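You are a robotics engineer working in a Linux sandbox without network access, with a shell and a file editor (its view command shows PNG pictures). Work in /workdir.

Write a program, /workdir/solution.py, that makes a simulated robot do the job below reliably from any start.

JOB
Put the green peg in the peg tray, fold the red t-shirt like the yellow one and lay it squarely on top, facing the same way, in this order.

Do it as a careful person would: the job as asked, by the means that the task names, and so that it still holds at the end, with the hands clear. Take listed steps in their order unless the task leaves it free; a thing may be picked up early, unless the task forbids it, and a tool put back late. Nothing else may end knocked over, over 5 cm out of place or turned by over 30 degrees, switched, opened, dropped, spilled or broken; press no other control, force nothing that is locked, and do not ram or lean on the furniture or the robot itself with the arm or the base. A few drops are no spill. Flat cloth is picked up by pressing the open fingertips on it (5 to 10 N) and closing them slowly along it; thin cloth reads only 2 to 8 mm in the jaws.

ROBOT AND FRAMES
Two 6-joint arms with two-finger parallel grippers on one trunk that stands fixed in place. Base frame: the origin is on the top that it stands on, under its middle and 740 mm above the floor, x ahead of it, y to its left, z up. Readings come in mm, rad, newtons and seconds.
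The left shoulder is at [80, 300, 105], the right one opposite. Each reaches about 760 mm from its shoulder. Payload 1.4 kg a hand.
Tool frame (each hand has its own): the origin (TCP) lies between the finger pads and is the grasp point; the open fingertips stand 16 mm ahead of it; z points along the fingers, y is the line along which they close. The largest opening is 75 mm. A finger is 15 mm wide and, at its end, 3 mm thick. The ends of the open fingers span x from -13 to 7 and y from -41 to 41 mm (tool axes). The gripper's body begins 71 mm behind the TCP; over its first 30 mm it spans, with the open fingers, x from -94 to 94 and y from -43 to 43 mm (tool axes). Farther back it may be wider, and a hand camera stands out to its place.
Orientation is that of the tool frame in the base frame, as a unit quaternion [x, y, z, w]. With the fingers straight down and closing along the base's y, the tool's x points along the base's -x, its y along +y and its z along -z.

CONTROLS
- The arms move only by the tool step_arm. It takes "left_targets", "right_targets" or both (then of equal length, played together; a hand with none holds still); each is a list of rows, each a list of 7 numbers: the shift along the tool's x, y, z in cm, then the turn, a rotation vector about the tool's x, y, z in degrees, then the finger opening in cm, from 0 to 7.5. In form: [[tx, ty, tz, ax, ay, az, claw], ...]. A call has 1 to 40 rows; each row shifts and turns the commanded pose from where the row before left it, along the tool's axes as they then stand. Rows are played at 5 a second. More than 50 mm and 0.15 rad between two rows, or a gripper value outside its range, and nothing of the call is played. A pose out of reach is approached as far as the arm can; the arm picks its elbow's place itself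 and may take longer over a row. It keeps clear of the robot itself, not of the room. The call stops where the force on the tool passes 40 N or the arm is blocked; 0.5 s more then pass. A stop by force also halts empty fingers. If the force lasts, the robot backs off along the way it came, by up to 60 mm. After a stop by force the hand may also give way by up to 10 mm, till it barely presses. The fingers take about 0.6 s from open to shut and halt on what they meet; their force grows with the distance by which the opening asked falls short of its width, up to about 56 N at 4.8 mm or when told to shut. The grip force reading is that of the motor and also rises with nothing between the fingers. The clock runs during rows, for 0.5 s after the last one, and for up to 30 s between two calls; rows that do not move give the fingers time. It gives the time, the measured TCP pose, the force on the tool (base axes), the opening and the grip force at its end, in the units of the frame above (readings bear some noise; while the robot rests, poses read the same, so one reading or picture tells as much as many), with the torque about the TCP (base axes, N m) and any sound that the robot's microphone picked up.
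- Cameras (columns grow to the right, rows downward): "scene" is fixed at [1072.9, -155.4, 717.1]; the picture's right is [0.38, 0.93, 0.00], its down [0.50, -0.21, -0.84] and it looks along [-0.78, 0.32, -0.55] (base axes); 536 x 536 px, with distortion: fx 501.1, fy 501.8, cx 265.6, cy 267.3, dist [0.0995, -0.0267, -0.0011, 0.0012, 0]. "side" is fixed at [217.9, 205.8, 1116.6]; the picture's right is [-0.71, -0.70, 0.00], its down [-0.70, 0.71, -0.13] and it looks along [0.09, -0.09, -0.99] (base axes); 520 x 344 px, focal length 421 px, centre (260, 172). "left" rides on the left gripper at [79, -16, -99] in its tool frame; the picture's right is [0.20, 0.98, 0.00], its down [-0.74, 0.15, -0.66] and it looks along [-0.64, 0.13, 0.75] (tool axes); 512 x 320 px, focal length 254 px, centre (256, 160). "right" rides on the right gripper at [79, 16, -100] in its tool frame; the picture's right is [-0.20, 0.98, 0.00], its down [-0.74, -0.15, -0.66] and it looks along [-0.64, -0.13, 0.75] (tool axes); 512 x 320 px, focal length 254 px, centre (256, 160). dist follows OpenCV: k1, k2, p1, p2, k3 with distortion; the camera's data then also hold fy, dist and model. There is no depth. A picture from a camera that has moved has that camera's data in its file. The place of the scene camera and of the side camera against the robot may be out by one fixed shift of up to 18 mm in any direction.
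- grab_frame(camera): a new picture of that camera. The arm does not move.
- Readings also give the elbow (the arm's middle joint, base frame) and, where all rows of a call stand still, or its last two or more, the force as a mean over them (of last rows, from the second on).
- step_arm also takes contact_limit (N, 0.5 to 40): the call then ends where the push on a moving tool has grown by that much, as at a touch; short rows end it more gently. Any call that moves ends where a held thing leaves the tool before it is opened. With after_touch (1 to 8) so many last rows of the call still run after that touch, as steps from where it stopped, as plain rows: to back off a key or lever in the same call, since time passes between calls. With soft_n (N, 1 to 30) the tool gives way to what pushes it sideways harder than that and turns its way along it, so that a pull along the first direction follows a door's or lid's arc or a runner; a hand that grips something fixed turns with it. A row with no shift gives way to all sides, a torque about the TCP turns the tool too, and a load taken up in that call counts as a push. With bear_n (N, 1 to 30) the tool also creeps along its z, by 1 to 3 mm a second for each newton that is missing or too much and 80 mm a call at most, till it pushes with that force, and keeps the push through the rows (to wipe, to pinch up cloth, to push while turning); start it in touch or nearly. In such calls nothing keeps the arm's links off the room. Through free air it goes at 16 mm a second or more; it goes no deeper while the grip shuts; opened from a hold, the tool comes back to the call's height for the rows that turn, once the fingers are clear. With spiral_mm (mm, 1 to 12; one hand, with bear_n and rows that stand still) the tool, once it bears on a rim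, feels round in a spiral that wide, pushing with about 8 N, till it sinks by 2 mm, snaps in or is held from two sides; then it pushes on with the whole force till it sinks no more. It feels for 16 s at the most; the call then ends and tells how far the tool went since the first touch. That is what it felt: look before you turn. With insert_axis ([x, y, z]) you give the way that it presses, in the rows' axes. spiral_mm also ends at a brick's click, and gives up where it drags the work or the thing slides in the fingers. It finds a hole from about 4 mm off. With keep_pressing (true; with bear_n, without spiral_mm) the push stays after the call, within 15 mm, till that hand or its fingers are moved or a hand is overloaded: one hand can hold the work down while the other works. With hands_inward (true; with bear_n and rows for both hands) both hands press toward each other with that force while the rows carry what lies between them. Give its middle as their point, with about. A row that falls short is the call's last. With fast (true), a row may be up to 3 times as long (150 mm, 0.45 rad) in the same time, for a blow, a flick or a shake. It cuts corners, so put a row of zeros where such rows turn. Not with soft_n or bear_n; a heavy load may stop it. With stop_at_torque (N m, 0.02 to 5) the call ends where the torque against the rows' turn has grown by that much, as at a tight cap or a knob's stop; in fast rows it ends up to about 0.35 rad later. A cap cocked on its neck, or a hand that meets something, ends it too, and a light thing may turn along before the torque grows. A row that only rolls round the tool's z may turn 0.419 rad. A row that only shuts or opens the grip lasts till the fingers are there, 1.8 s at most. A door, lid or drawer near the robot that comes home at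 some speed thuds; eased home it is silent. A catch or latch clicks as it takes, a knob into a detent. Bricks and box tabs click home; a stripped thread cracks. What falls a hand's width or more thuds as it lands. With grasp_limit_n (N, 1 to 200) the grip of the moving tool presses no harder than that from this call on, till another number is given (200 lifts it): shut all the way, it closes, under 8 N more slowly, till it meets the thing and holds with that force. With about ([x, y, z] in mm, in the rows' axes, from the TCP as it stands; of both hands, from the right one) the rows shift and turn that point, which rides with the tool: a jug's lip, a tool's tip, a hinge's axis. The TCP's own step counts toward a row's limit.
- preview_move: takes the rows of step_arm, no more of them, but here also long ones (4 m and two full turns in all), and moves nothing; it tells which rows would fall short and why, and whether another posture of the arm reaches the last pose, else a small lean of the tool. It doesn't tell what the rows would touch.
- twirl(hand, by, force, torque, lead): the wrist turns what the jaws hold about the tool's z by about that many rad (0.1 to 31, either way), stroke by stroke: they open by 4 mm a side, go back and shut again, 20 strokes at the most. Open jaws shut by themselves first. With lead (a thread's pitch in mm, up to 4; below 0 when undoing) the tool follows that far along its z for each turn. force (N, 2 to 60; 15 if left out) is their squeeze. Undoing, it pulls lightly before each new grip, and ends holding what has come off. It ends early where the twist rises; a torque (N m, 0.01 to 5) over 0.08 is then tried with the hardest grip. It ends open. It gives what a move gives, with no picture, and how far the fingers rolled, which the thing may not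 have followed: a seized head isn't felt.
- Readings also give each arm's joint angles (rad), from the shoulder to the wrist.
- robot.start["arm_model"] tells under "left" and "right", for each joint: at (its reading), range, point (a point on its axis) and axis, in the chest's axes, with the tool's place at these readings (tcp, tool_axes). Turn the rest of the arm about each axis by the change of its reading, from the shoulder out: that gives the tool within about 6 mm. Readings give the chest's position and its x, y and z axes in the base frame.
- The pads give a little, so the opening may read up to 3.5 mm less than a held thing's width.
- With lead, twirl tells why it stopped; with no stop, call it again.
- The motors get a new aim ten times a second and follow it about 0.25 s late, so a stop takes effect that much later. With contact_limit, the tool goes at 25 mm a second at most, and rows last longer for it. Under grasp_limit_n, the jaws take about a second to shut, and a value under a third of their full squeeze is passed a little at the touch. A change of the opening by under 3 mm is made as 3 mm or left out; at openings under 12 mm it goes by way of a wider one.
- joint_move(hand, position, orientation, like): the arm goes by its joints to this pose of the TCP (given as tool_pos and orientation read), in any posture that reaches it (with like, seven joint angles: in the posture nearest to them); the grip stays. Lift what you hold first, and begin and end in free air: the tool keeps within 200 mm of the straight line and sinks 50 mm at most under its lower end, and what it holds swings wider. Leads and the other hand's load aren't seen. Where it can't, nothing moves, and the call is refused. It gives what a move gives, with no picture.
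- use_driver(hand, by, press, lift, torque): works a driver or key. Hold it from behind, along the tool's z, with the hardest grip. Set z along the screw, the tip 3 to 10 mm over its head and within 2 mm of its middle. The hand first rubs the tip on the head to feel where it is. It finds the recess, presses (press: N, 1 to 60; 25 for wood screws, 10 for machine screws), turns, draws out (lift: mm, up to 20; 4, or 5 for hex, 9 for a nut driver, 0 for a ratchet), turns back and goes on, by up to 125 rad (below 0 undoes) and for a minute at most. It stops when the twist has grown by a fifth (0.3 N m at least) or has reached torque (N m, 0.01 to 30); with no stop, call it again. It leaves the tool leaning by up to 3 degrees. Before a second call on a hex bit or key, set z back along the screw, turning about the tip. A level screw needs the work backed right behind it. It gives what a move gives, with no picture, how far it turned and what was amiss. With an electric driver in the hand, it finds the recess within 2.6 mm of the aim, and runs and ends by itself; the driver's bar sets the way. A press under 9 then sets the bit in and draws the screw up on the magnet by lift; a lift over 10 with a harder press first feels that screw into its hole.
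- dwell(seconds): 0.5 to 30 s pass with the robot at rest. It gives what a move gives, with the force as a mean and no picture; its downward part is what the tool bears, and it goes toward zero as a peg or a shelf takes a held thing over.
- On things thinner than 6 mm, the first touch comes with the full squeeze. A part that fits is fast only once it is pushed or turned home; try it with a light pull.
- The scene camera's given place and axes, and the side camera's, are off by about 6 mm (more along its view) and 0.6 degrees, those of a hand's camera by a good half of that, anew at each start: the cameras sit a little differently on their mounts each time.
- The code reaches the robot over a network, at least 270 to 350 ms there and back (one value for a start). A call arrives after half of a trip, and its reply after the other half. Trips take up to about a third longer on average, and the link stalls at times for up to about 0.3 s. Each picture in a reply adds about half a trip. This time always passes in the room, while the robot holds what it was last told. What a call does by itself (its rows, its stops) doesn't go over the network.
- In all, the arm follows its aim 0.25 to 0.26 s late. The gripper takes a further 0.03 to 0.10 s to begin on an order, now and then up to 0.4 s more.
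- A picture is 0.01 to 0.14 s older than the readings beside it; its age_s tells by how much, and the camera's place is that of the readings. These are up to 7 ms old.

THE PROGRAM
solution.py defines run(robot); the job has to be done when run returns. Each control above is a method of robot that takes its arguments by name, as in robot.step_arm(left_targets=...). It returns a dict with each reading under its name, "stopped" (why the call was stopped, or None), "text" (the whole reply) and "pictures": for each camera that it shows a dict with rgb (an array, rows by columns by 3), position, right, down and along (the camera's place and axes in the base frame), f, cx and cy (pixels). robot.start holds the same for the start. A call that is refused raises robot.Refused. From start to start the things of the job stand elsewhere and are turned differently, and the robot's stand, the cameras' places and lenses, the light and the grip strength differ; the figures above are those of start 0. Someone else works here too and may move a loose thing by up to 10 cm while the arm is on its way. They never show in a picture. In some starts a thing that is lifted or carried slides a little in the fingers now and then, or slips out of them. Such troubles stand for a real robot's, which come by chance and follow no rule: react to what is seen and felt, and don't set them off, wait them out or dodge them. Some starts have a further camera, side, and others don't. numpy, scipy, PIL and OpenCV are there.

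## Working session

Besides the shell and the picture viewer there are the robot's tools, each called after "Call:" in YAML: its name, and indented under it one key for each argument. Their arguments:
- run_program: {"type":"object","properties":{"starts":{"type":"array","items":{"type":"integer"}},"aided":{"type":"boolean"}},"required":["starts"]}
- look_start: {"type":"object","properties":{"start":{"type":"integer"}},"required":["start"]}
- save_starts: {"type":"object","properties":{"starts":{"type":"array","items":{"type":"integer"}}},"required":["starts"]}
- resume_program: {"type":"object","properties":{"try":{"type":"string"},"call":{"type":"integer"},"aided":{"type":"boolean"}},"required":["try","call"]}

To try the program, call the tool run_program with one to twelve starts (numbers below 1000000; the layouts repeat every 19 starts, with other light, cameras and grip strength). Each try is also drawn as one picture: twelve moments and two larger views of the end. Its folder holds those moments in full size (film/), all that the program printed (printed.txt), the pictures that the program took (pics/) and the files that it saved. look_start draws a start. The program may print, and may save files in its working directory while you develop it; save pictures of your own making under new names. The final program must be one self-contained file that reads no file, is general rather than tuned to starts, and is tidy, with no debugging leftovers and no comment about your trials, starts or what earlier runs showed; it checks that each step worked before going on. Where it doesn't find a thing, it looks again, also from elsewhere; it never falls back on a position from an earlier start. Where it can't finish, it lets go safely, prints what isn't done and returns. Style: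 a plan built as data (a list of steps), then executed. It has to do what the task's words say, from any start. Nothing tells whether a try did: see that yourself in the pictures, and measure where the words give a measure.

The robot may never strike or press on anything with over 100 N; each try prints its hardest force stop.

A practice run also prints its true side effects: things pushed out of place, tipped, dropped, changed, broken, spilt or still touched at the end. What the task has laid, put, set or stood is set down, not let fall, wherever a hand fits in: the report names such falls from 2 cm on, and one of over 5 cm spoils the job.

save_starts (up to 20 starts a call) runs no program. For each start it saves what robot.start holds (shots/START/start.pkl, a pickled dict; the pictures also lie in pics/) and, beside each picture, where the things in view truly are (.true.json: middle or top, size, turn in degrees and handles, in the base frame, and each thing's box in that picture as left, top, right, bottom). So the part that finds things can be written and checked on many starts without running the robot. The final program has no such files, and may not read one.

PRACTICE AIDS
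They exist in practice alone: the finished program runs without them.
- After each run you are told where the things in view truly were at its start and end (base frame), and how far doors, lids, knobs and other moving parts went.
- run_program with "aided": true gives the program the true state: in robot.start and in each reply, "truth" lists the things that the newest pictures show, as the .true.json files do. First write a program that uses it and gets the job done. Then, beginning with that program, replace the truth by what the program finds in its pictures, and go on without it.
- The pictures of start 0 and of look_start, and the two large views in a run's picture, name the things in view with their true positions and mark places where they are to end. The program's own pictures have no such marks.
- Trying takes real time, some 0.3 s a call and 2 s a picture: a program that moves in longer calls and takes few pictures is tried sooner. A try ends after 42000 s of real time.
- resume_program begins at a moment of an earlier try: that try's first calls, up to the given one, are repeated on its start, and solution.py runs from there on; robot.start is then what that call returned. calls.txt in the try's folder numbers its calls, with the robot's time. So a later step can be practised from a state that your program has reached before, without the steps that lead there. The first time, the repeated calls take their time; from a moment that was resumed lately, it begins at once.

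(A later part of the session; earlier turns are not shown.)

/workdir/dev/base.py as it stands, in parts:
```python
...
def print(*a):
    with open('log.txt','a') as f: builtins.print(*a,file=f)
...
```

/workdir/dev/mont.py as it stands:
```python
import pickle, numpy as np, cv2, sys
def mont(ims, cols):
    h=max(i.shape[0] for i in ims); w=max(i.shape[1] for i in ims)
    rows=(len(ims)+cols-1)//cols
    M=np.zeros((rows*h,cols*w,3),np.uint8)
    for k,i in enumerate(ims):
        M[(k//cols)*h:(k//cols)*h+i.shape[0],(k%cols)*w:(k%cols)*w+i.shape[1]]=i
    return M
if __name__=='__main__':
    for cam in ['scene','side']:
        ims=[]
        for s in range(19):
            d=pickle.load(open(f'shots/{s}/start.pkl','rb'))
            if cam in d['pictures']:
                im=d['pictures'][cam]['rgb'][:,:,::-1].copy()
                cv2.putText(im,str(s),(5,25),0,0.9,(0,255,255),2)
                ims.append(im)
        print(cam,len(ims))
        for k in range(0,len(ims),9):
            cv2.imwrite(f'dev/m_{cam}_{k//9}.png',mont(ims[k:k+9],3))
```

View /workdir/runs/018_start76/film.png

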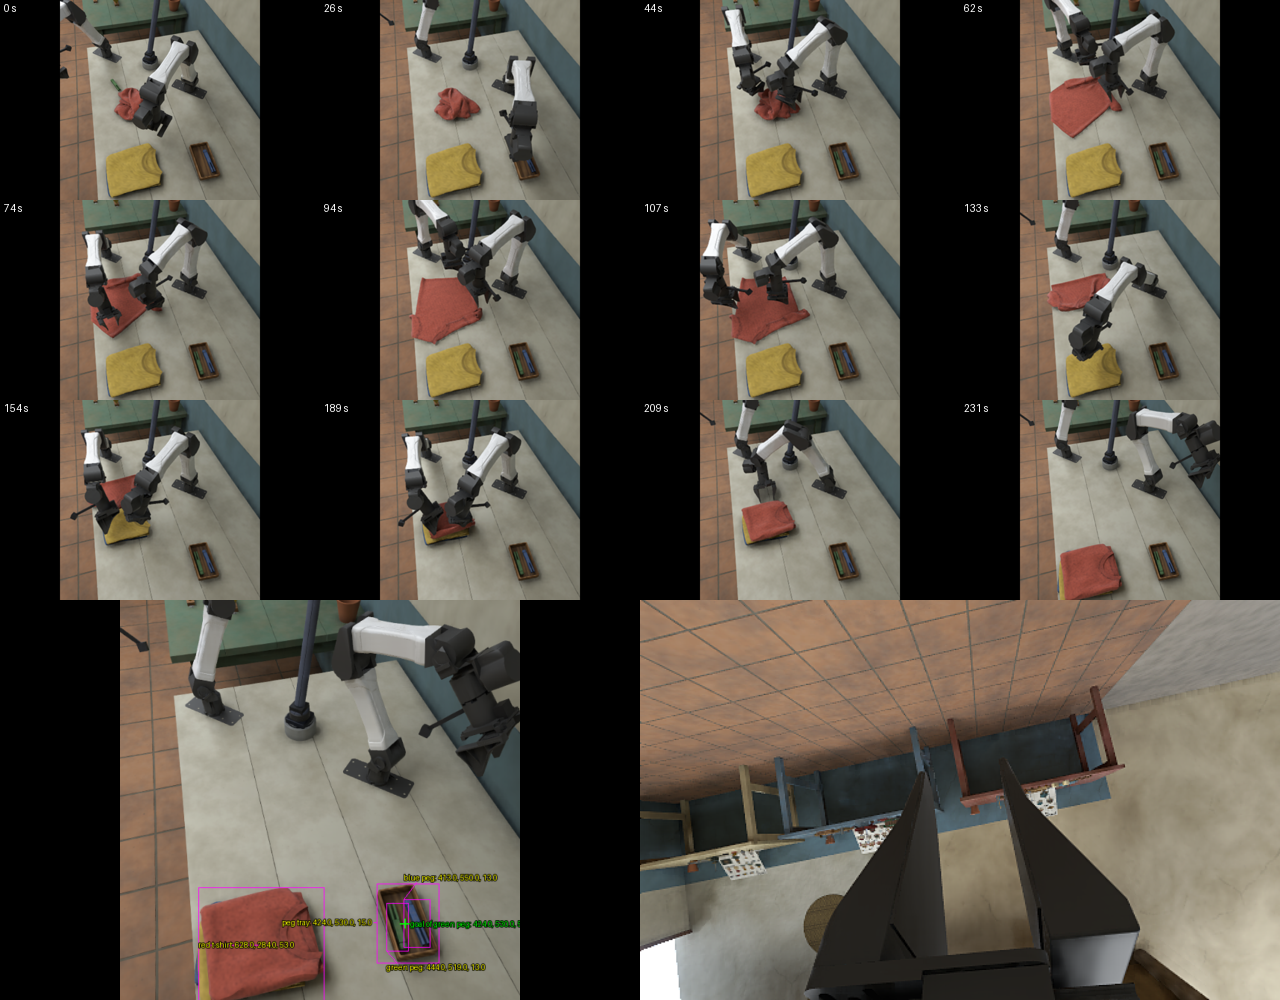

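```bash
cd /workdir; for s in 76 77 78 79 80 84 88 89 90 91 93; do echo "#### $s"; sed -n '/== fetch_pile/,/== lay_on/p' runs/018_start$s/log.txt | grep -E "left at|pile " | sed -n '2,3p;6p' | cut -c1-190; sed -n '/== return_pile/,/done?/p' runs/018_start$s/log.txt | grep -E "left at" | python3 -c "
import sys,re
out=[]
for l in sys.stdin:
    n=[float(x) for x in re.findall(r'-?\d+\.?\d*',l)]
    out.append('%d:z%.0f/%+.0f F%.0f'%(n[0],n[2],n[5],n[-1]))
print('   push',' '.join(out[1:-2]))"; done
```

```text
#### 76
[133.0s real 1893] fetch_pile rows 18  
     left at [ 616.9 -230.5   89.2] err [-3.1 -0.4  2.2] jerr [-0.4 -0.6  0.5  0.1  0.4  0.3] tilt 27 open 0.0 F [-11.9  -0.1  -3.9]
[141.2s real 1921] fetch_pile rows 18  
   push 256:z-0/+13 F8 259:z5/-1 F-3 299:z4/-2 F-0 339:z8/+0 F0 382:z11/+6 F2 420:z12/+11 F6 463:z14/+18 F5 503:z15/+26 F8 549:z16/+36 F9
#### 77
[135.1s real 1992] fetch_pile rows 18  
     left at [ 569.7 -229.7   90.7] err [-0.3 -1.6  3.7] jerr [-0.6 -0.1 -0.6  0.2  1.2  0.3] tilt 21 open 0.0 F [-7.7  1.3 -2.5]
[141.8s real 2019] fetch_pile rows 14  
   push 296:z4/+13 F11 299:z8/-2 F-3 335:z10/-1 F-0 372:z9/-2 F1 413:z9/-3 F1 454:z10/-3 F0 491:z10/-3 F-2
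#### 78
   STANCE fetch_pile left [ 694.  -224.1   42. ] tilt 33 off 1 slant 0.0
[192.3s real 2991] fetch_pile rows 19  
     left at [ 695.5 -219.4   40.9] err [ 22.2 -15.   42.4] jerr [ 0.  -2.9 -1.5 -3.8  0.8  0.2] tilt 33 open 0.0 F [-6.1 -1.5  6.6]
   push 278:z1/+13 F10 278:z3/-3 F-1 316:z4/-3 F-1 355:z6/-2 F-0 390:z5/-4 F-0 429:z6/-5 F-0 466:z7/-4 F1 503:z7/-5 F0 542:z7/-5 F0 581:z8/-4 F1 615:z8/-2 F0
#### 79
   STANCE fetch_pile left [ 742.1 -172.3   42. ] tilt 34 off 1 slant 0.0
[126.1s real 1785] fetch_pile rows 18  
     left at [ 741.3 -168.2   36.7] err [ 21.8 -13.   38.3] jerr [ 0.  -2.6 -1.1 -4.   0.3  0.1] tilt 33 open 0.0 F [2.2 0.5 8. ]
   push 233:z5/+17 F12 236:z9/-2 F-4 276:z8/-2 F-0 313:z11/-2 F-1 351:z15/+2 F-0 389:z16/+8 F4 429:z17/+13 F8 471:z16/+18 F11 515:z16/+23 F7 556:z16/+28 F8 597:z16/+32 F8 635:z16/+37 F8 671:z17/+43 F9 646:z132/+2 F-1 477:z239/+6 F4 620:z50/+5 F-1 619:z21/+47 F12 621:z24/-2 F-0 652:z28/+1 F4 689:z28/+3 F1
#### 80
[126.0s real 1969] fetch_pile rows 17  
     left at [ 677.2 -187.9   97.6] err [ 5.3 -2.1 10.6] jerr [-0.2  0.4 -2.8  0.9  1.2  0.4] tilt 30 open 0.0 F [-9.7 -0.4 -2.2]
[134.4s real 2003] fetch_pile rows 21  
   push 280:z3/+14 F9 283:z6/-2 F-3 323:z13/+4 F3 359:z16/+12 F7 400:z17/+19 F13 443:z18/+28 F13 485:z19/+36 F13 520:z19/+44 F15 541:z18/+52 F19 553:z17/+58 F20 520:z124/-6 F-2 474:z237/+4 F4 515:z46/+1 F2 516:z10/+24 F14 518:z14/-2 F-3 540:z12/-4 F1 563:z13/-7 F0 596:z16/-7 F-1
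#### 84
   STANCE fetch_pile left [ 774.2 -162.9   42. ] tilt 39 off 1 slant 0.0
[222.4s real 3080] fetch_pile rows 18  
     left at [ 775.6 -153.1   43.6] err [23.9 -5.6 45.4] jerr [ 0.2 -3.9  0.5 -4.7  1.6  0.3] tilt 38 open 0.0 F [-1.5  0.2  7.8]
   push 284:z-1/+10 F10 288:z4/-2 F-0 324:z2/-4 F0 371:z3/-5 F-1 409:z3/-7 F-1 449:z3/-9 F-1 489:z4/-10 F0 533:z9/-6 F0 571:z5/-7 F0 615:z8/-4 F-0 656:z4/-6 F0 697:z11/+0 F0
#### 88
[126.5s real 1903] fetch_pile rows 18  
     left at [ 626.2 -220.    93.6] err [-0.  -3.   6.6] jerr [-0.5 -1.   0.6 -0.9  0.7  0. ] tilt 27 open 0.0 F [-4.1 -0.3 -0.7]
[134.4s real 1929] fetch_pile rows 18  
   push 280:z2/+15 F10 282:z7/-1 F-3 320:z5/-3 F-2 357:z10/-1 F0 397:z14/+4 F2 433:z14/+9 F7 475:z15/+15 F4 514:z15/+21 F7 555:z14/+26 F7
#### 89
[128.4s real 2018] fetch_pile rows 17  
     left at [ 600.4 -176.1   92.2] err [-1.6 -0.2  5.2] jerr [-0.4 -1.1  0.8 -0.3  0.6  0.1] tilt 17 open 0.0 F [0.3 0.8 1.9]
[135.5s real 2045] fetch_pile rows 16  
   push 301:z3/+14 F12 302:z7/-1 F-4 339:z16/+7 F2 376:z15/+12 F12 414:z15/+18 F11 456:z15/+24 F10 493:z16/+30 F12 536:z18/+40 F12
#### 90
[178.4s real 2480] fetch_pile rows 18  
     left at [ 684.  -209.2   99.1] err [-0.3 -1.8 12.1] jerr [-0.4 -1.4  0.3 -0.4  0.7  0.1] tilt 35 open 0.0 F [-10.5  -0.8  -2.8]
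[187.1s real 2520] fetch_pile rows 21  
   push 280:z8/+22 F10 280:z12/-2 F-2 317:z10/-4 F-1 359:z10/-8 F-0 402:z11/-11 F-2 443:z17/-7 F-3 483:z20/-1 F1 528:z27/+11 F1 564:z26/+18 F4 611:z26/+26 F4
#### 91
[147.7s real 2020] fetch_pile rows 17  
     left at [ 587.7 -221.7   90.1] err [-8.6 -0.6  3.1] jerr [-0.9 -0.9  0.7  0.7  0.3 -0.2] tilt 22 open 0.0 F [-11.6   0.5  -4.1]
[155.3s real 2051] fetch_pile rows 16  
   push 303:z5/+14 F13 307:z13/+2 F-3 336:z12/+1 F1 373:z14/+3 F1 404:z15/+7 F3 440:z16/+12 F3 477:z17/+17 F4
#### 93
[234.9s real 3057] fetch_pile rows 17  
     left at [ 581.8 -216.9   63.7] err [ -4.2   9.2 -23.3] jerr [-0.3 -1.2  7.1 -3.6  2.  -0.8] tilt 20 open 0.0 F [-8.7  0.5 -2.7]
[242.2s real 3089] fetch_pile rows 16  
   push 277:z9/+18 F17 279:z10/-5 F3 311:z12/-3 F-0 325:z9/-9 F7 360:z10/-14 F4
```

```bash
cd /workdir; python3 - <<'EOF'
import cv2,glob,sys
sys.path.insert(0,'dev')
from mont import mont
ims=[]
for s in (76,77,79,80,88,89,91,78):
    fs=sorted(glob.glob(f'runs/018_start{s}/film/*'))
    print(s,[f.split('/')[-1] for f in fs])
EOF
ls runs/018_start76 runs/018_start76/pics | head -80
```

```text
76 ['00_0s.png', '01_26s.png', '02_44s.png', '03_62s.png', '04_74s.png', '05_94s.png', '06_107s.png', '07_133s.png', '08_154s.png', '09_189s.png', '10_209s.png', '11_231s.png']
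77 ['00_0s.png', '01_29s.png', '02_53s.png', '03_71s.png', '04_92s.png', '05_109s.png', '06_130s.png', '07_155s.png', '08_189s.png', '09_203s.png', '10_212s.png', '11_235s.png']
79 ['00_0s.png', '01_29s.png', '02_53s.png', '03_83s.png', '04_100s.png', '05_129s.png', '06_161s.png', '07_192s.png', '08_200s.png', '09_238s.png', '10_263s.png', '11_267s.png']
80 ['00_0s.png', '01_23s.png', '02_46s.png', '03_70s.png', '04_90s.png', '05_108s.png', '06_129s.png', '07_161s.png', '08_188s.png', '09_199s.png', '10_233s.png', '11_252s.png']
88 ['00_0s.png', '01_22s.png', '02_46s.png', '03_64s.png', '04_83s.png', '05_101s.png', '06_121s.png', '07_148s.png', '08_183s.png', '09_199s.png', '10_216s.png', '11_237s.png']
89 ['00_0s.png', '01_24s.png', '02_37s.png', '03_57s.png', '04_76s.png', '05_96s.png', '06_108s.png', '07_131s.png', '08_149s.png', '09_183s.png', '10_203s.png', '11_223s.png']
91 ['00_0s.png', '01_24s.png', '02_45s.png', '03_65s.png', '04_88s.png', '05_108s.png', '06_143s.png', '07_171s.png', '08_208s.png', '09_229s.png', '10_254s.png', '11_257s.png']
78 ['00_0s.png', '01_28s.png', '02_58s.png', '03_80s.png', '04_98s.png', '05_130s.png', '06_156s.png', '07_201s.png', '08_240s.png', '09_261s.png', '10_284s.png', '11_303s.png']
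runs/018_start76:
calls.txt
film
film.png
log.txt
pics
printed.txt
snaps.txt
solution.py
states.pkl

runs/018_start76/pics:
000_left.json
000_left.png
000_right.json
000_right.png
000_scene.json
000_scene.png
000_side.json
000_side.png
002_side.json
002_side.png
005_left.json
005_left.png
008_left.json
008_left.png
013_left.json
013_left.png
020_side.json
020_side.png
023_right.json
023_right.png
024_left.json
024_left.png
037_side.json
037_side.png
040_right.json
040_right.png
041_left.json
041_left.png
054_side.json
054_side.png
057_left.json
057_left.png
058_right.json
058_right.png
068_side.json
068_side.png
076_side.json
076_side.png
079_right.json
079_right.png
080_left.json
080_left.png
084_right.json
084_right.png
085_left.json
085_left.png
097_side.json
097_side.png
098_scene.json
098_scene.png
113_side.json
113_side.png
114_scene.json
114_scene.png
```

```bash
cd /workdir; for s in 76 77 78 79 80 84 88 89 90 91 92 93; do echo "#### $s"; sed -n '/== fetch_pile/,/== lay_on/p' runs/018_start$s/log.txt | grep -E "left at|pile +\[" | sed -n '2,3p;6p' | cut -c1-190; done;  sed -n '/== fetch_pile/,/== lay_on/p' runs/016_start57/log.txt | grep -E "left at|pile +\[" | cut -c1-190;  sed -n '/== return_pile/,$p' runs/018_start84/log.txt | grep -E "left at|pile +\[" | cut -c1-190
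```

```text
#### 76
     left at [ 620.1 -225.9   36.2] err [ 15.9 -14.   32.1] jerr [ 0.1 -2.5 -1.7 -2.4  0.3 -0.4] tilt 22 open 0.0 F [-0.8 -1.3  9.7]
     left at [ 389.8 -226.8   36. ] err [21.   3.7 15.6] jerr [ 1.  -1.6 -1.   0.9  4.   1.4] tilt 4 open 0.0 F [ 9.1 -0.1  8.1]
   pile [ 412. -222.   39.] 94 true [([635, -222, 31], 91.0), ([632, -223, 10], 88.0)]
#### 77
     left at [ 570.6 -225.    36.4] err [ 10.9 -10.   25.7] jerr [-0.2 -1.8 -2.2 -0.6  1.3  0.2] tilt 14 open 0.0 F [ 3.8 -1.7 10. ]
     left at [ 407.3 -227.2   37. ] err [25.6  1.6 16.7] jerr [ 1.1 -1.2 -2.   0.8  4.8  1.3] tilt 5 open 0.0 F [ 9.2 -0.8  5.8]
   pile [ 434. -220.   39.] 90 true [([592, -218, 31], 86.0), ([593, -221, 10], 83.0)]
#### 78
     left at [ 695.5 -219.4   40.9] err [ 22.2 -15.   42.4] jerr [ 0.  -2.9 -1.5 -3.8  0.8  0.2] tilt 33 open 0.0 F [-6.1 -1.5  6.6]
     left at [ 398.6 -220.9   36.2] err [22.4  3.2 15.6] jerr [ 0.9 -1.  -2.   1.4  4.7  0.8] tilt 5 open 0.0 F [ 7.6 -1.1  7.6]
   pile [ 424. -214.   39.] 101 true [([717, -221, 31], 95.0), ([711, -220, 10], 92.0)]
#### 79
     left at [ 741.3 -168.2   36.7] err [ 21.8 -13.   38.3] jerr [ 0.  -2.6 -1.1 -4.   0.3  0.1] tilt 33 open 0.0 F [2.2 0.5 8. ]
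     left at [ 384.  -181.2   37.5] err [20.1 -5.2 13.1] jerr [ 0.9 -0.9 -2.1  0.1  3.4  0.4] tilt 4 open 0.0 F [ 7.5 -0.2  7.4]
   pile [ 400. -180.   39.] 94 true [([764, -169, 31], 86.0), ([764, -170, 10], 84.0)]
#### 80
     left at [ 673.9 -182.5   44.4] err [ 20.9 -13.8  41.9] jerr [-0.  -3.5 -1.4 -3.2  1.1 -0.9] tilt 24 open 0.0 F [-2.2 -0.6  7.6]
     left at [ 394.7 -181.6   36.3] err [23.1 -0.3 12.4] jerr [ 1.  -1.3 -1.3 -0.1  4.5  0.6] tilt 5 open 0.0 F [7.6 0.5 7.5]
   pile [ 420. -172.   39.] 94 true [([692, -177, 31], 91.0), ([689, -179, 10], 88.0)]
#### 84
     left at [ 775.6 -153.1   43.6] err [23.9 -5.6 45.4] jerr [ 0.2 -3.9  0.5 -4.7  1.6  0.3] tilt 38 open 0.0 F [-1.5  0.2  7.8]
     left at [ 409.8 -171.7   35.5] err [30.2  7.4 11.6] jerr [ 1.3 -1.2 -1.2  0.6  6.7  1.5] tilt 7 open 0.0 F [6.4 0.1 8.9]
   pile [ 426. -170.   39.] 98 true [([792, -158, 31], 91.0), ([789, -160, 10], 88.0)]
#### 88
     left at [ 628.7 -213.5   37. ] err [ 18.  -13.5  31.8] jerr [ 0.1 -2.5 -1.6 -2.7  0.6  0.2] tilt 21 open 0.0 F [ 1.7 -0.9  8.1]
     left at [ 404.3 -227.    36.9] err [24.3  1.3 16.5] jerr [ 1.3 -1.7 -1.2  0.1  4.2  1.3] tilt 5 open 0.0 F [8. 1. 8.]
   pile [ 422. -222.   39.] 92 true [([649, -211, 31], 88.0), ([648, -212, 10], 86.0)]
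#### 89
     left at [ 601.4 -172.3   37.5] err [ 8.2 -5.1 23.9] jerr [ 0.  -2.5 -0.8 -0.6  0.6  0.3] tilt 11 open 0.0 F [ 2.2 -0.9  9.2]
     left at [ 401.6 -172.7   36.9] err [18.6  1.1 12.8] jerr [ 0.8 -1.5 -1.   0.2  3.7  0.8] tilt 4 open 0.0 F [ 7.1 -0.3  7.5]
   pile [ 430. -168.   39.] 90 true [([621, -170, 31], 88.0), ([620, -170, 10], 86.0)]
#### 90
     left at [ 684.1 -201.5   38.3] err [ 20.8 -13.9  39.7] jerr [ 0.1 -3.  -1.5 -3.3  0.5  0.1] tilt 28 open 0.0 F [ 5.8 -0.2 11.6]
     left at [ 412.7 -223.5   38.6] err [25.9  3.3 18.3] jerr [ 1.3 -1.6 -1.7  0.9  4.8  1.1] tilt 5 open 0.0 F [8.1 1.6 9.5]
   pile [ 436. -214.   39.] 107 true [([703, -206, 31], 93.0), ([699, -206, 10], 90.0)]
#### 91
     left at [ 598.4 -219.6   37. ] err [ 14.5 -13.1  28.4] jerr [ 0.  -2.  -2.2 -1.6  0.6  0.2] tilt 18 open 0.0 F [ 7.3 -1.4 12.8]
     left at [ 402.3 -230.3   35.8] err [17.7  2.5 15.9] jerr [ 0.6 -1.  -2.2  1.6  3.9  1. ] tilt 4 open 0.0 F [ 8.4 -1.   8.6]
   pile [ 454. -218.   39.] 98 true [([617, -213, 31], 95.0), ([610, -213, 10], 92.0)]
#### 92
     left at [ 579.9 -223.3   37.6] err [ 10.9 -11.   27.7] jerr [ 0.  -2.4 -1.5 -1.3  0.4 -0.1] tilt 16 open 0.0 F [-9.   0.3  5.7]
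     left at [ 407.4 -228.2   37.1] err [23.7 -1.5 16.7] jerr [ 1.2 -1.3 -2.   0.3  3.8  1.2] tilt 4 open 0.0 F [10.  -0.4  9.1]
   pile [ 436. -220.   39.] 93 true [([600, -218, 31], 89.0), ([598, -220, 10], 87.0)]
#### 93
     left at [ 577.7 -220.1   36.2] err [ 3.4 -8.5 27. ] jerr [-0.2 -4.7  2.9 -3.1 -0.2 -0.1] tilt 16 open 0.0 F [-8.8 -0.8 14.2]
     left at [ 406.1 -219.2   35. ] err [36.9  7.4 14.3] jerr [ 1.6 -2.2  0.3 -0.8  7.6  2.2] tilt 8 open 0.0 F [ 8.1  2.2 12.9]
   pile [ 420. -214.   39.] 87 true [([610, -221, 31], 82.0), ([611, -222, 10], 80.0)]
     left at [ 622.8 -224.2   92.2] err [-1.2 -2.1  5.2] jerr [-0.4 -0.7  0.3 -0.3  0.4  0.4] tilt 27 open 0.0 F [-7.4  0.5 -0.8]
     left at [ 625.7 -219.8   37.1] err [ 17.4 -15.1  32.3] jerr [ 0.1 -2.6 -1.4 -3.   0.3 -0.3] tilt 22 open 0.0 F [ 1.7 -1.4  8.4]
     left at [ 416.7 -219.3   36. ] err [25.5  3.3 15.6] jerr [ 1.3 -1.5 -1.3  0.3  4.4  1.6] tilt 5 open 0.0 F [9.2 0.9 8.6]
     left at [ 386.7 -220.4  135. ] err [-3.4  2.8  5. ] jerr [ 0.2 -1.2  0.8  0.1 -1.  -0.8] tilt 10 open 0.0 F [ 2.3 -0.7  2.7]
     left at [476.  304.2 236.7] err [-1.5 -2.1  3.7] jerr [ 0.9 -0.9  0.   0.1 -1.6  0.3] tilt 46 open 0.0 F [0.8 1.6 3.6]
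   pile [ 426. -212.   42.] 95 true [([635, -222, 31], 91.0), ([632, -223, 10], 88.0)]
     left at [ 289.7 -141.6   45.8] err [0.7 0.  0.8] jerr [-0.4  0.6 -0.3  0.6  1.1 -0.4] tilt 30 open 70.7 F [ 0.1 -0.1  2.5]
     left at [ 284.4 -142.6   -0.8] err [ 1.5 -4.6 10.5] jerr [-0.3 -0.4 -1.4  1.7  1.6 -0. ] tilt 28 open 70.5 F [-2.3  0.4 10.5]
     left at [ 288.2 -142.6    3.5] err [-0.8 -1.  -1.8] jerr [-0.3  0.8 -0.3  0.   0.5  0.2] tilt 29 open 70.7 F [ 0.3 -2.6 -0.5]
     left at [ 324.8 -146.6    1.8] err [-5.6 -3.7 -3.5] jerr [-1.   1.3 -0.8 -0.1  0.2 -0.7] tilt 29 open 70.7 F [-0.4 -5.6  0.3]
     left at [ 371.6 -146.6    3.2] err [-0.3 -2.3 -5.2] jerr [-0.2  1.4 -0.2 -0.7  0.5  0.2] tilt 29 open 70.7 F [ 0.8 -4.2 -0.7]
     left at [ 409.6 -145.6    3.4] err [-3.6  0.1 -6.9] jerr [-0.4  1.2 -0.3  0.3 -0.6 -0.2] tilt 28 open 70.7 F [ 1.9 -5.1 -0.9]
     left at [ 449.4 -141.2    3.3] err [-5.3  5.8 -8.6] jerr [-0.3  0.4  1.   0.2 -0.7 -0.1] tilt 28 open 70.7 F [-2.  -1.3 -0.8]
     left at [ 489.8 -142.1    4.1] err [-6.3  6.3 -9.6] jerr [-0.3  0.   1.9 -0.5 -0.6  0.5] tilt 28 open 70.7 F [-5.6  0.9  0.3]
     left at [ 533.2 -144.     8.8] err [-4.3  5.7 -5.9] jerr [-0.3 -0.3  1.9 -0.7  0.3  0.4] tilt 29 open 70.7 F [-5.8  1.3  0.3]
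     left at [ 571.3 -147.8    4.6] err [-7.6  3.3 -6.9] jerr [-0.5 -0.4  1.9 -0.6 -0.4  0.2] tilt 28 open 70.7 F [-6.1  1.3  0.2]
     left at [ 615.3 -146.1    8.3] err [-4.9  6.2 -3.8] jerr [-0.3 -0.6  2.1 -0.5  0.7  0.1] tilt 29 open 70.7 F [-7.   0.9 -0.3]
     left at [ 656.5 -153.6    3.5] err [-5.2  0.1 -5.8] jerr [-0.3 -0.3  1.6 -0.9 -0.5  0.2] tilt 28 open 70.7 F [-7.8 -0.3  0. ]
     left at [ 697.  -153.6   11.2] err [-6.1  1.4  0.3] jerr [-0.6 -1.9  3.9 -2.1  0.7  0.1] tilt 30 open 70.7 F [-10.2  -0.2   0.3]
     left at [ 675.  -149.7  121.7] err [ 6.   3.  -8.3] jerr [ 0.4 -1.2  5.  -4.7  1.4  0.5] tilt 32 open 70.7 F [ 0.9  0.  -1.2]
     left at [471.5 303.2 241. ] err [-6.  -3.2  8. ] jerr [-0.3 -2.  -0.2  0.7  0.2  1.5] tilt 47 open 70.7 F [ 1.9 -0.4  3.1]
   pile [ 790. -122.   64.] 114 true [([427, -168, 31], 98.0), ([420, -168, 10], 95.0)]
```

```bash
cd /workdir; sed -n '/== spread/,/== fold_in/p' runs/018_start93/log.txt | grep -vE "hinge" | cut -c1-260 | sed -n '28,100p'
```

```text
   truth [[71, -104, 21], [40, -260, 19], [252, -403, -74], [311, -49, 14]] neck [352, -269, 14] open 0.74 top 33.0
   done? spread False
== spread call 40
[118.1s real 1604] spread rows 26  
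     right at [ 70.8 -72.6  43.9] err [-6.4  2.4 -1.1] jerr [ 0.3  0.6 -0.4  1.2  1.2  0.1] tilt 18 open 45.8 F [0.2 0.6 2.4]
     left at [324.5 -40.3  43.7] err [ 0.1  5.2 -0.3] jerr [-0.5 -0.3  0.2  0.9  1.5 -0.7] tilt 2 open 45.6 F [0.7 0.4 2.9]
   miss right [ 79.6 -76.9   3. ] -> [-2.1 10.3  0. ]
   miss left [314.4 -43.5   2. ] -> [11.9  6.   0. ]
   pinch {'right': (array([ 79.6, -76.9,   3. ]), -173), 'left': (array([314.4, -43.5,   2. ]), 97)} misses {'left': array([11.9,  6. ,  0. ]), 'right': array([-2.1, 10.3,  0. ])}
[120.2s real 1619] spread rows 1  
     right at [ 74.2 -68.4  30.2] err [-3.3 -1.7 -2.8] jerr [ 0.2  0.3  0.2  0.5 -0.3 -0.1] tilt 22 open 45.8 F [0.6 5.  0.4]
     left at [323.4 -40.7  33.4] err [-2.9 -3.1  1.4] jerr [-0.7  0.  -0.3  0.1 -0.4 -0.5] tilt 0 open 45.6 F [ 3.  -1.6  0.5]
[121.7s real 1659] spread rows 3  
     right at [ 78.5 -62.7  23.2] err [1.  3.9 0.2] jerr [ 0.2 -0.2  0.3 -1.1  0.5  0.6] tilt 24 open 45.8 F [-0.4  0.3  2. ]
     left at [329.7 -36.9  20.9] err [ 3.3  0.6 -1.1] jerr [-0.  -0.1  0.2 -0.5  1.   0.2] tilt 1 open 45.6 F [-0.2 -1.4  1.8]
[123.3s real 1705] spread rows 9  ["right hand out of reach, approached as far as the arm can: row 4 (row 4: the arm would meet the robot's body; short by 13.0 mm and 0.052 rad)"]
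     right at [ 77.7 -66.1   8.8] err [-14.3   5.5  21.2] jerr [ 1.9 -7.   3.4 -0.4  0.3  1.9] tilt 23 open 45.8 F [-1.7  0.9  8.4]
     left at [324.6 -37.8   3.6] err [-2.7 -5.7 12.5] jerr [-0.1 -1.3 -1.8  2.3 -1.5  0. ] tilt 0 open 45.6 F [-0.2 -1.4  7.7]
   pinched [45.8, 45.6]
   SETBACK act a pose was out of reach
[125.6s real 1768] spread rows 7  
     left at [325.4 -38.2 105.8] err [ 0.8 -0.4 -9.2] jerr [-0.1 -0.4  2.4 -2.4  0.3 -0.6] tilt 0 open 40.4 F [-0.7  0.7 -1.6]
     right at [ 79.5 -67.5 102.3] err [  1.8  -1.4 -12.7] jerr [-0.4  0.5  2.3 -2.3  0.  -1.1] tilt 22 open 40.4 F [ 0.2 -0.2 -2.6]
[131.0s real 1785] spread rows 23  
     left at [467.7 309.5 230.8] err [-9.7  3.1 -2.2] jerr [ 1.6 -2.6  2.3 -0.9  0.1  0.5] tilt 47 open 40.4 F [ 1.3 -0.6 -3.3]
     right at [-132.9 -537.8  246.7] err [ 2.5 -0.8  1.1] jerr [ 1.4 -1.8  2.1 -2.5 -1.5  0.4] tilt 48 open 40.4 F [ 1.7 -0.8  3.9]
   truth [[94, -112, 27], [40, -259, 19], [251, -402, -75], [309, -45, 13]] neck [351, -265, 14] open 0.74 top 29.0
   done? spread False
== spread call 49
[137.9s real 1805] spread rows 27  
     right at [ 84.2 -67.3  31. ] err [ -1.   -4.5 -14. ] jerr [-0.4  1.6  1.4 -1.2 -0.2 -1.2] tilt 13 open 46.4 F [0.  1.  1.9]
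     left at [323.2 -31.5  35.8] err [-0.2  3.7 -8.2] jerr [ 0.7  1.   1.2 -0.9 -0.3 -0.3] tilt 1 open 46.4 F [-0.1  0.8  2.2]
   miss right [ 87.4 -73.1   3. ] -> [2.  8.3 0. ]
   miss left [311.5 -41.2   2. ] -> [12.  4.  0.]
   pinch {'right': (array([ 87.4, -73.1,   3. ]), -173), 'left': (array([311.5, -41.2,   2. ]), 97)} misses {'left': array([12.,  4.,  0.]), 'right': array([2. , 8.3, 0. ])}
[140.3s real 1849] spread rows 2  
     right at [ 91.4 -67.5  23.8] err [ 2.1 -2.7 -9.2] jerr [-0.3  1.1  0.9 -1.5 -0.5 -0.2] tilt 15 open 46.4 F [0.  4.1 0.7]
     left at [332.4 -35.7  25.7] err [ 8.9  1.5 -6.3] jerr [ 0.6  0.8  0.5 -1.5  2.  -0.2] tilt 2 open 46.4 F [-0.4  1.   2.6]
[141.7s real 1884] spread rows 2  
     right at [ 87.1 -67.9  16.9] err [-2.3 -3.  -6.1] jerr [-0.2  0.4  1.  -0.6 -0.1 -0. ] tilt 15 open 43.6 F [1.3 2.7 1.9]
     left at [324.7 -36.1  18.9] err [ 1.2  1.1 -3.1] jerr [ 0.4  0.   0.7 -0.8  0.1 -0.1] tilt 0 open 46.4 F [0.7 1.3 1.6]
[142.9s real 1910] spread rows 9  ["right hand out of reach, approached as far as the arm can: row 2 (row 2: the arm would meet the robot's body; short by 8.0 mm and 0.017 rad)"]
     right at [ 87.5 -67.3  11.4] err [-17.1   0.5  23.4] jerr [ 1.7 -6.9  3.2  1.2 -0.2  1.8] tilt 15 open 45.6 F [ 0.4 -0.1  2.8]
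     left at [323.1 -34.3   5.1] err [-1.4 -2.5 13.9] jerr [ 0.4 -1.3 -2.1  3.3 -1.3  0.3] tilt 1 open 46.2 F [0.2 1.4 3.2]
   pinched [45.6, 46.2]
   SETBACK act a pose was out of reach
[145.2s real 1956] spread rows 7  
     left at [323.9 -34.8 110. ] err [ 0.8 -0.5 -5. ] jerr [ 0.4 -0.6  1.6 -1.8 -0.4  0.6] tilt 1 open 40.2 F [ 0.8  1.1 -1.3]
     right at [ 88.1 -69.  104.9] err [  0.6  -1.7 -10.1] jerr [-0.4  1.   1.1 -0.9  0.1 -0.3] tilt 15 open 39.6 F [ 0.1  0.6 -1.9]
[150.6s real 1970] spread rows 23  
     left at [471.5 305.5 219.6] err [ -5.9  -0.8 -13.4] jerr [-0.8 -0.1  1.9  0.5  1.8  0.2] tilt 43 open 40.2 F [ 0.7 -0.4 -3.6]
     right at [-138.7 -530.   244.7] err [-3.3  7.1 -1. ] jerr [ 1.4 -1.   0.4  1.2 -2.9 -0.1] tilt 45 open 39.6 F [ 2.2 -1.2  3.9]
   truth [[95, -113, 26], [40, -257, 19], [251, -402, -75], [310, -44, 18]] neck [351, -265, 14] open 0.74 top 33.0
   done? spread False
== spread call 58
[158.0s real 1987] spread rows 30  
     right at [ 80.1 -64.2  38.9] err [-11.3  -0.5  -6.1] jerr [0.1 0.8 0.4 1.2 1.7 1. ] tilt 14 open 45.6 F [-0.1 -0.5  1.5]
     left at [317.  -31.8  41.5] err [-6.5  3.4 -2.5] jerr [ 0.3  0.   0.2  0.9 -2.3  1.7] tilt 3 open 46.2 F [1.3 0.4 3.4]
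   miss right [ 89.5 -71.9   3. ] -> [2. 8. 0.]
   miss left [311.5 -39.3   2. ] -> [ 2.6 -3.8  0. ]
   pinch {'right': (array([ 89.5, -71.9,   3. ]), -172), 'left': (array([311.5, -39.3,   2. ]), -82)} misses {'left': array([ 2.6, -3.8,  0. ]), 'right': array([2., 8., 0.])}
[160.3s real 1998] spread rows 2  
     right at [ 88.6 -65.   27.4] err [-2.9 -1.  -5.6] jerr [-0.2  0.8  0.4 -0.   0.6  0. ] tilt 14 open 45.6 F [0.  4.3 1.7]
     left at [314.5 -45.9  32.2] err [ 0.4 -2.8  0.2] jerr [ 0.  -0.4  0.3 -0.7  0.   1.6] tilt 1 open 46.2 F [0.8 1.1 1.6]
[161.3s real 2014] spread rows 1  
     right at [ 91.2 -61.3  24.4] err [-0.3  2.7  1.4] jerr [ 0.1  0.1 -0.5  0.3  0.5  0. ] tilt 15 open 45.6 F [0.  1.7 1.5]
     left at [315.3 -42.4  21.4] err [ 1.2  0.7 -0.6] jerr [0.1 0.2 0.1 0.1 0.3 0.9] tilt 0 open 46.2 F [0.  0.6 2.4]
[163.2s real 2051] spread rows 9  ["right hand out of reach, approached as far as the arm can: row 5 (row 5: the arm would meet the robot's body; short by 8.0 mm and 0.035 rad)"]
     right at [ 91.9 -62.6   8.3] err [-15.    3.5  20.4] jerr [ 1.5 -6.4  3.4 -0.1  0.8  1.7] tilt 15 open 45.6 F [-0.1  1.9 10.2]
     left at [309.6 -42.3   5.5] err [-0.6 -5.3 14.6] jerr [-1.6 -1.6 -2.   2.4  1.5 -1.5] tilt 1 open 46.0 F [-1.1  1.8 14.3]
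   pinched [45.6, 46.0]
   SETBACK act a pose was out of reach
[165.4s real 2099] spread rows 7  
```

```bash
cd /workdir; python3 dev/last.py 018 open_heap,spread,fold_in_half res=2.0 cols=6
```

```text
(no output)
```

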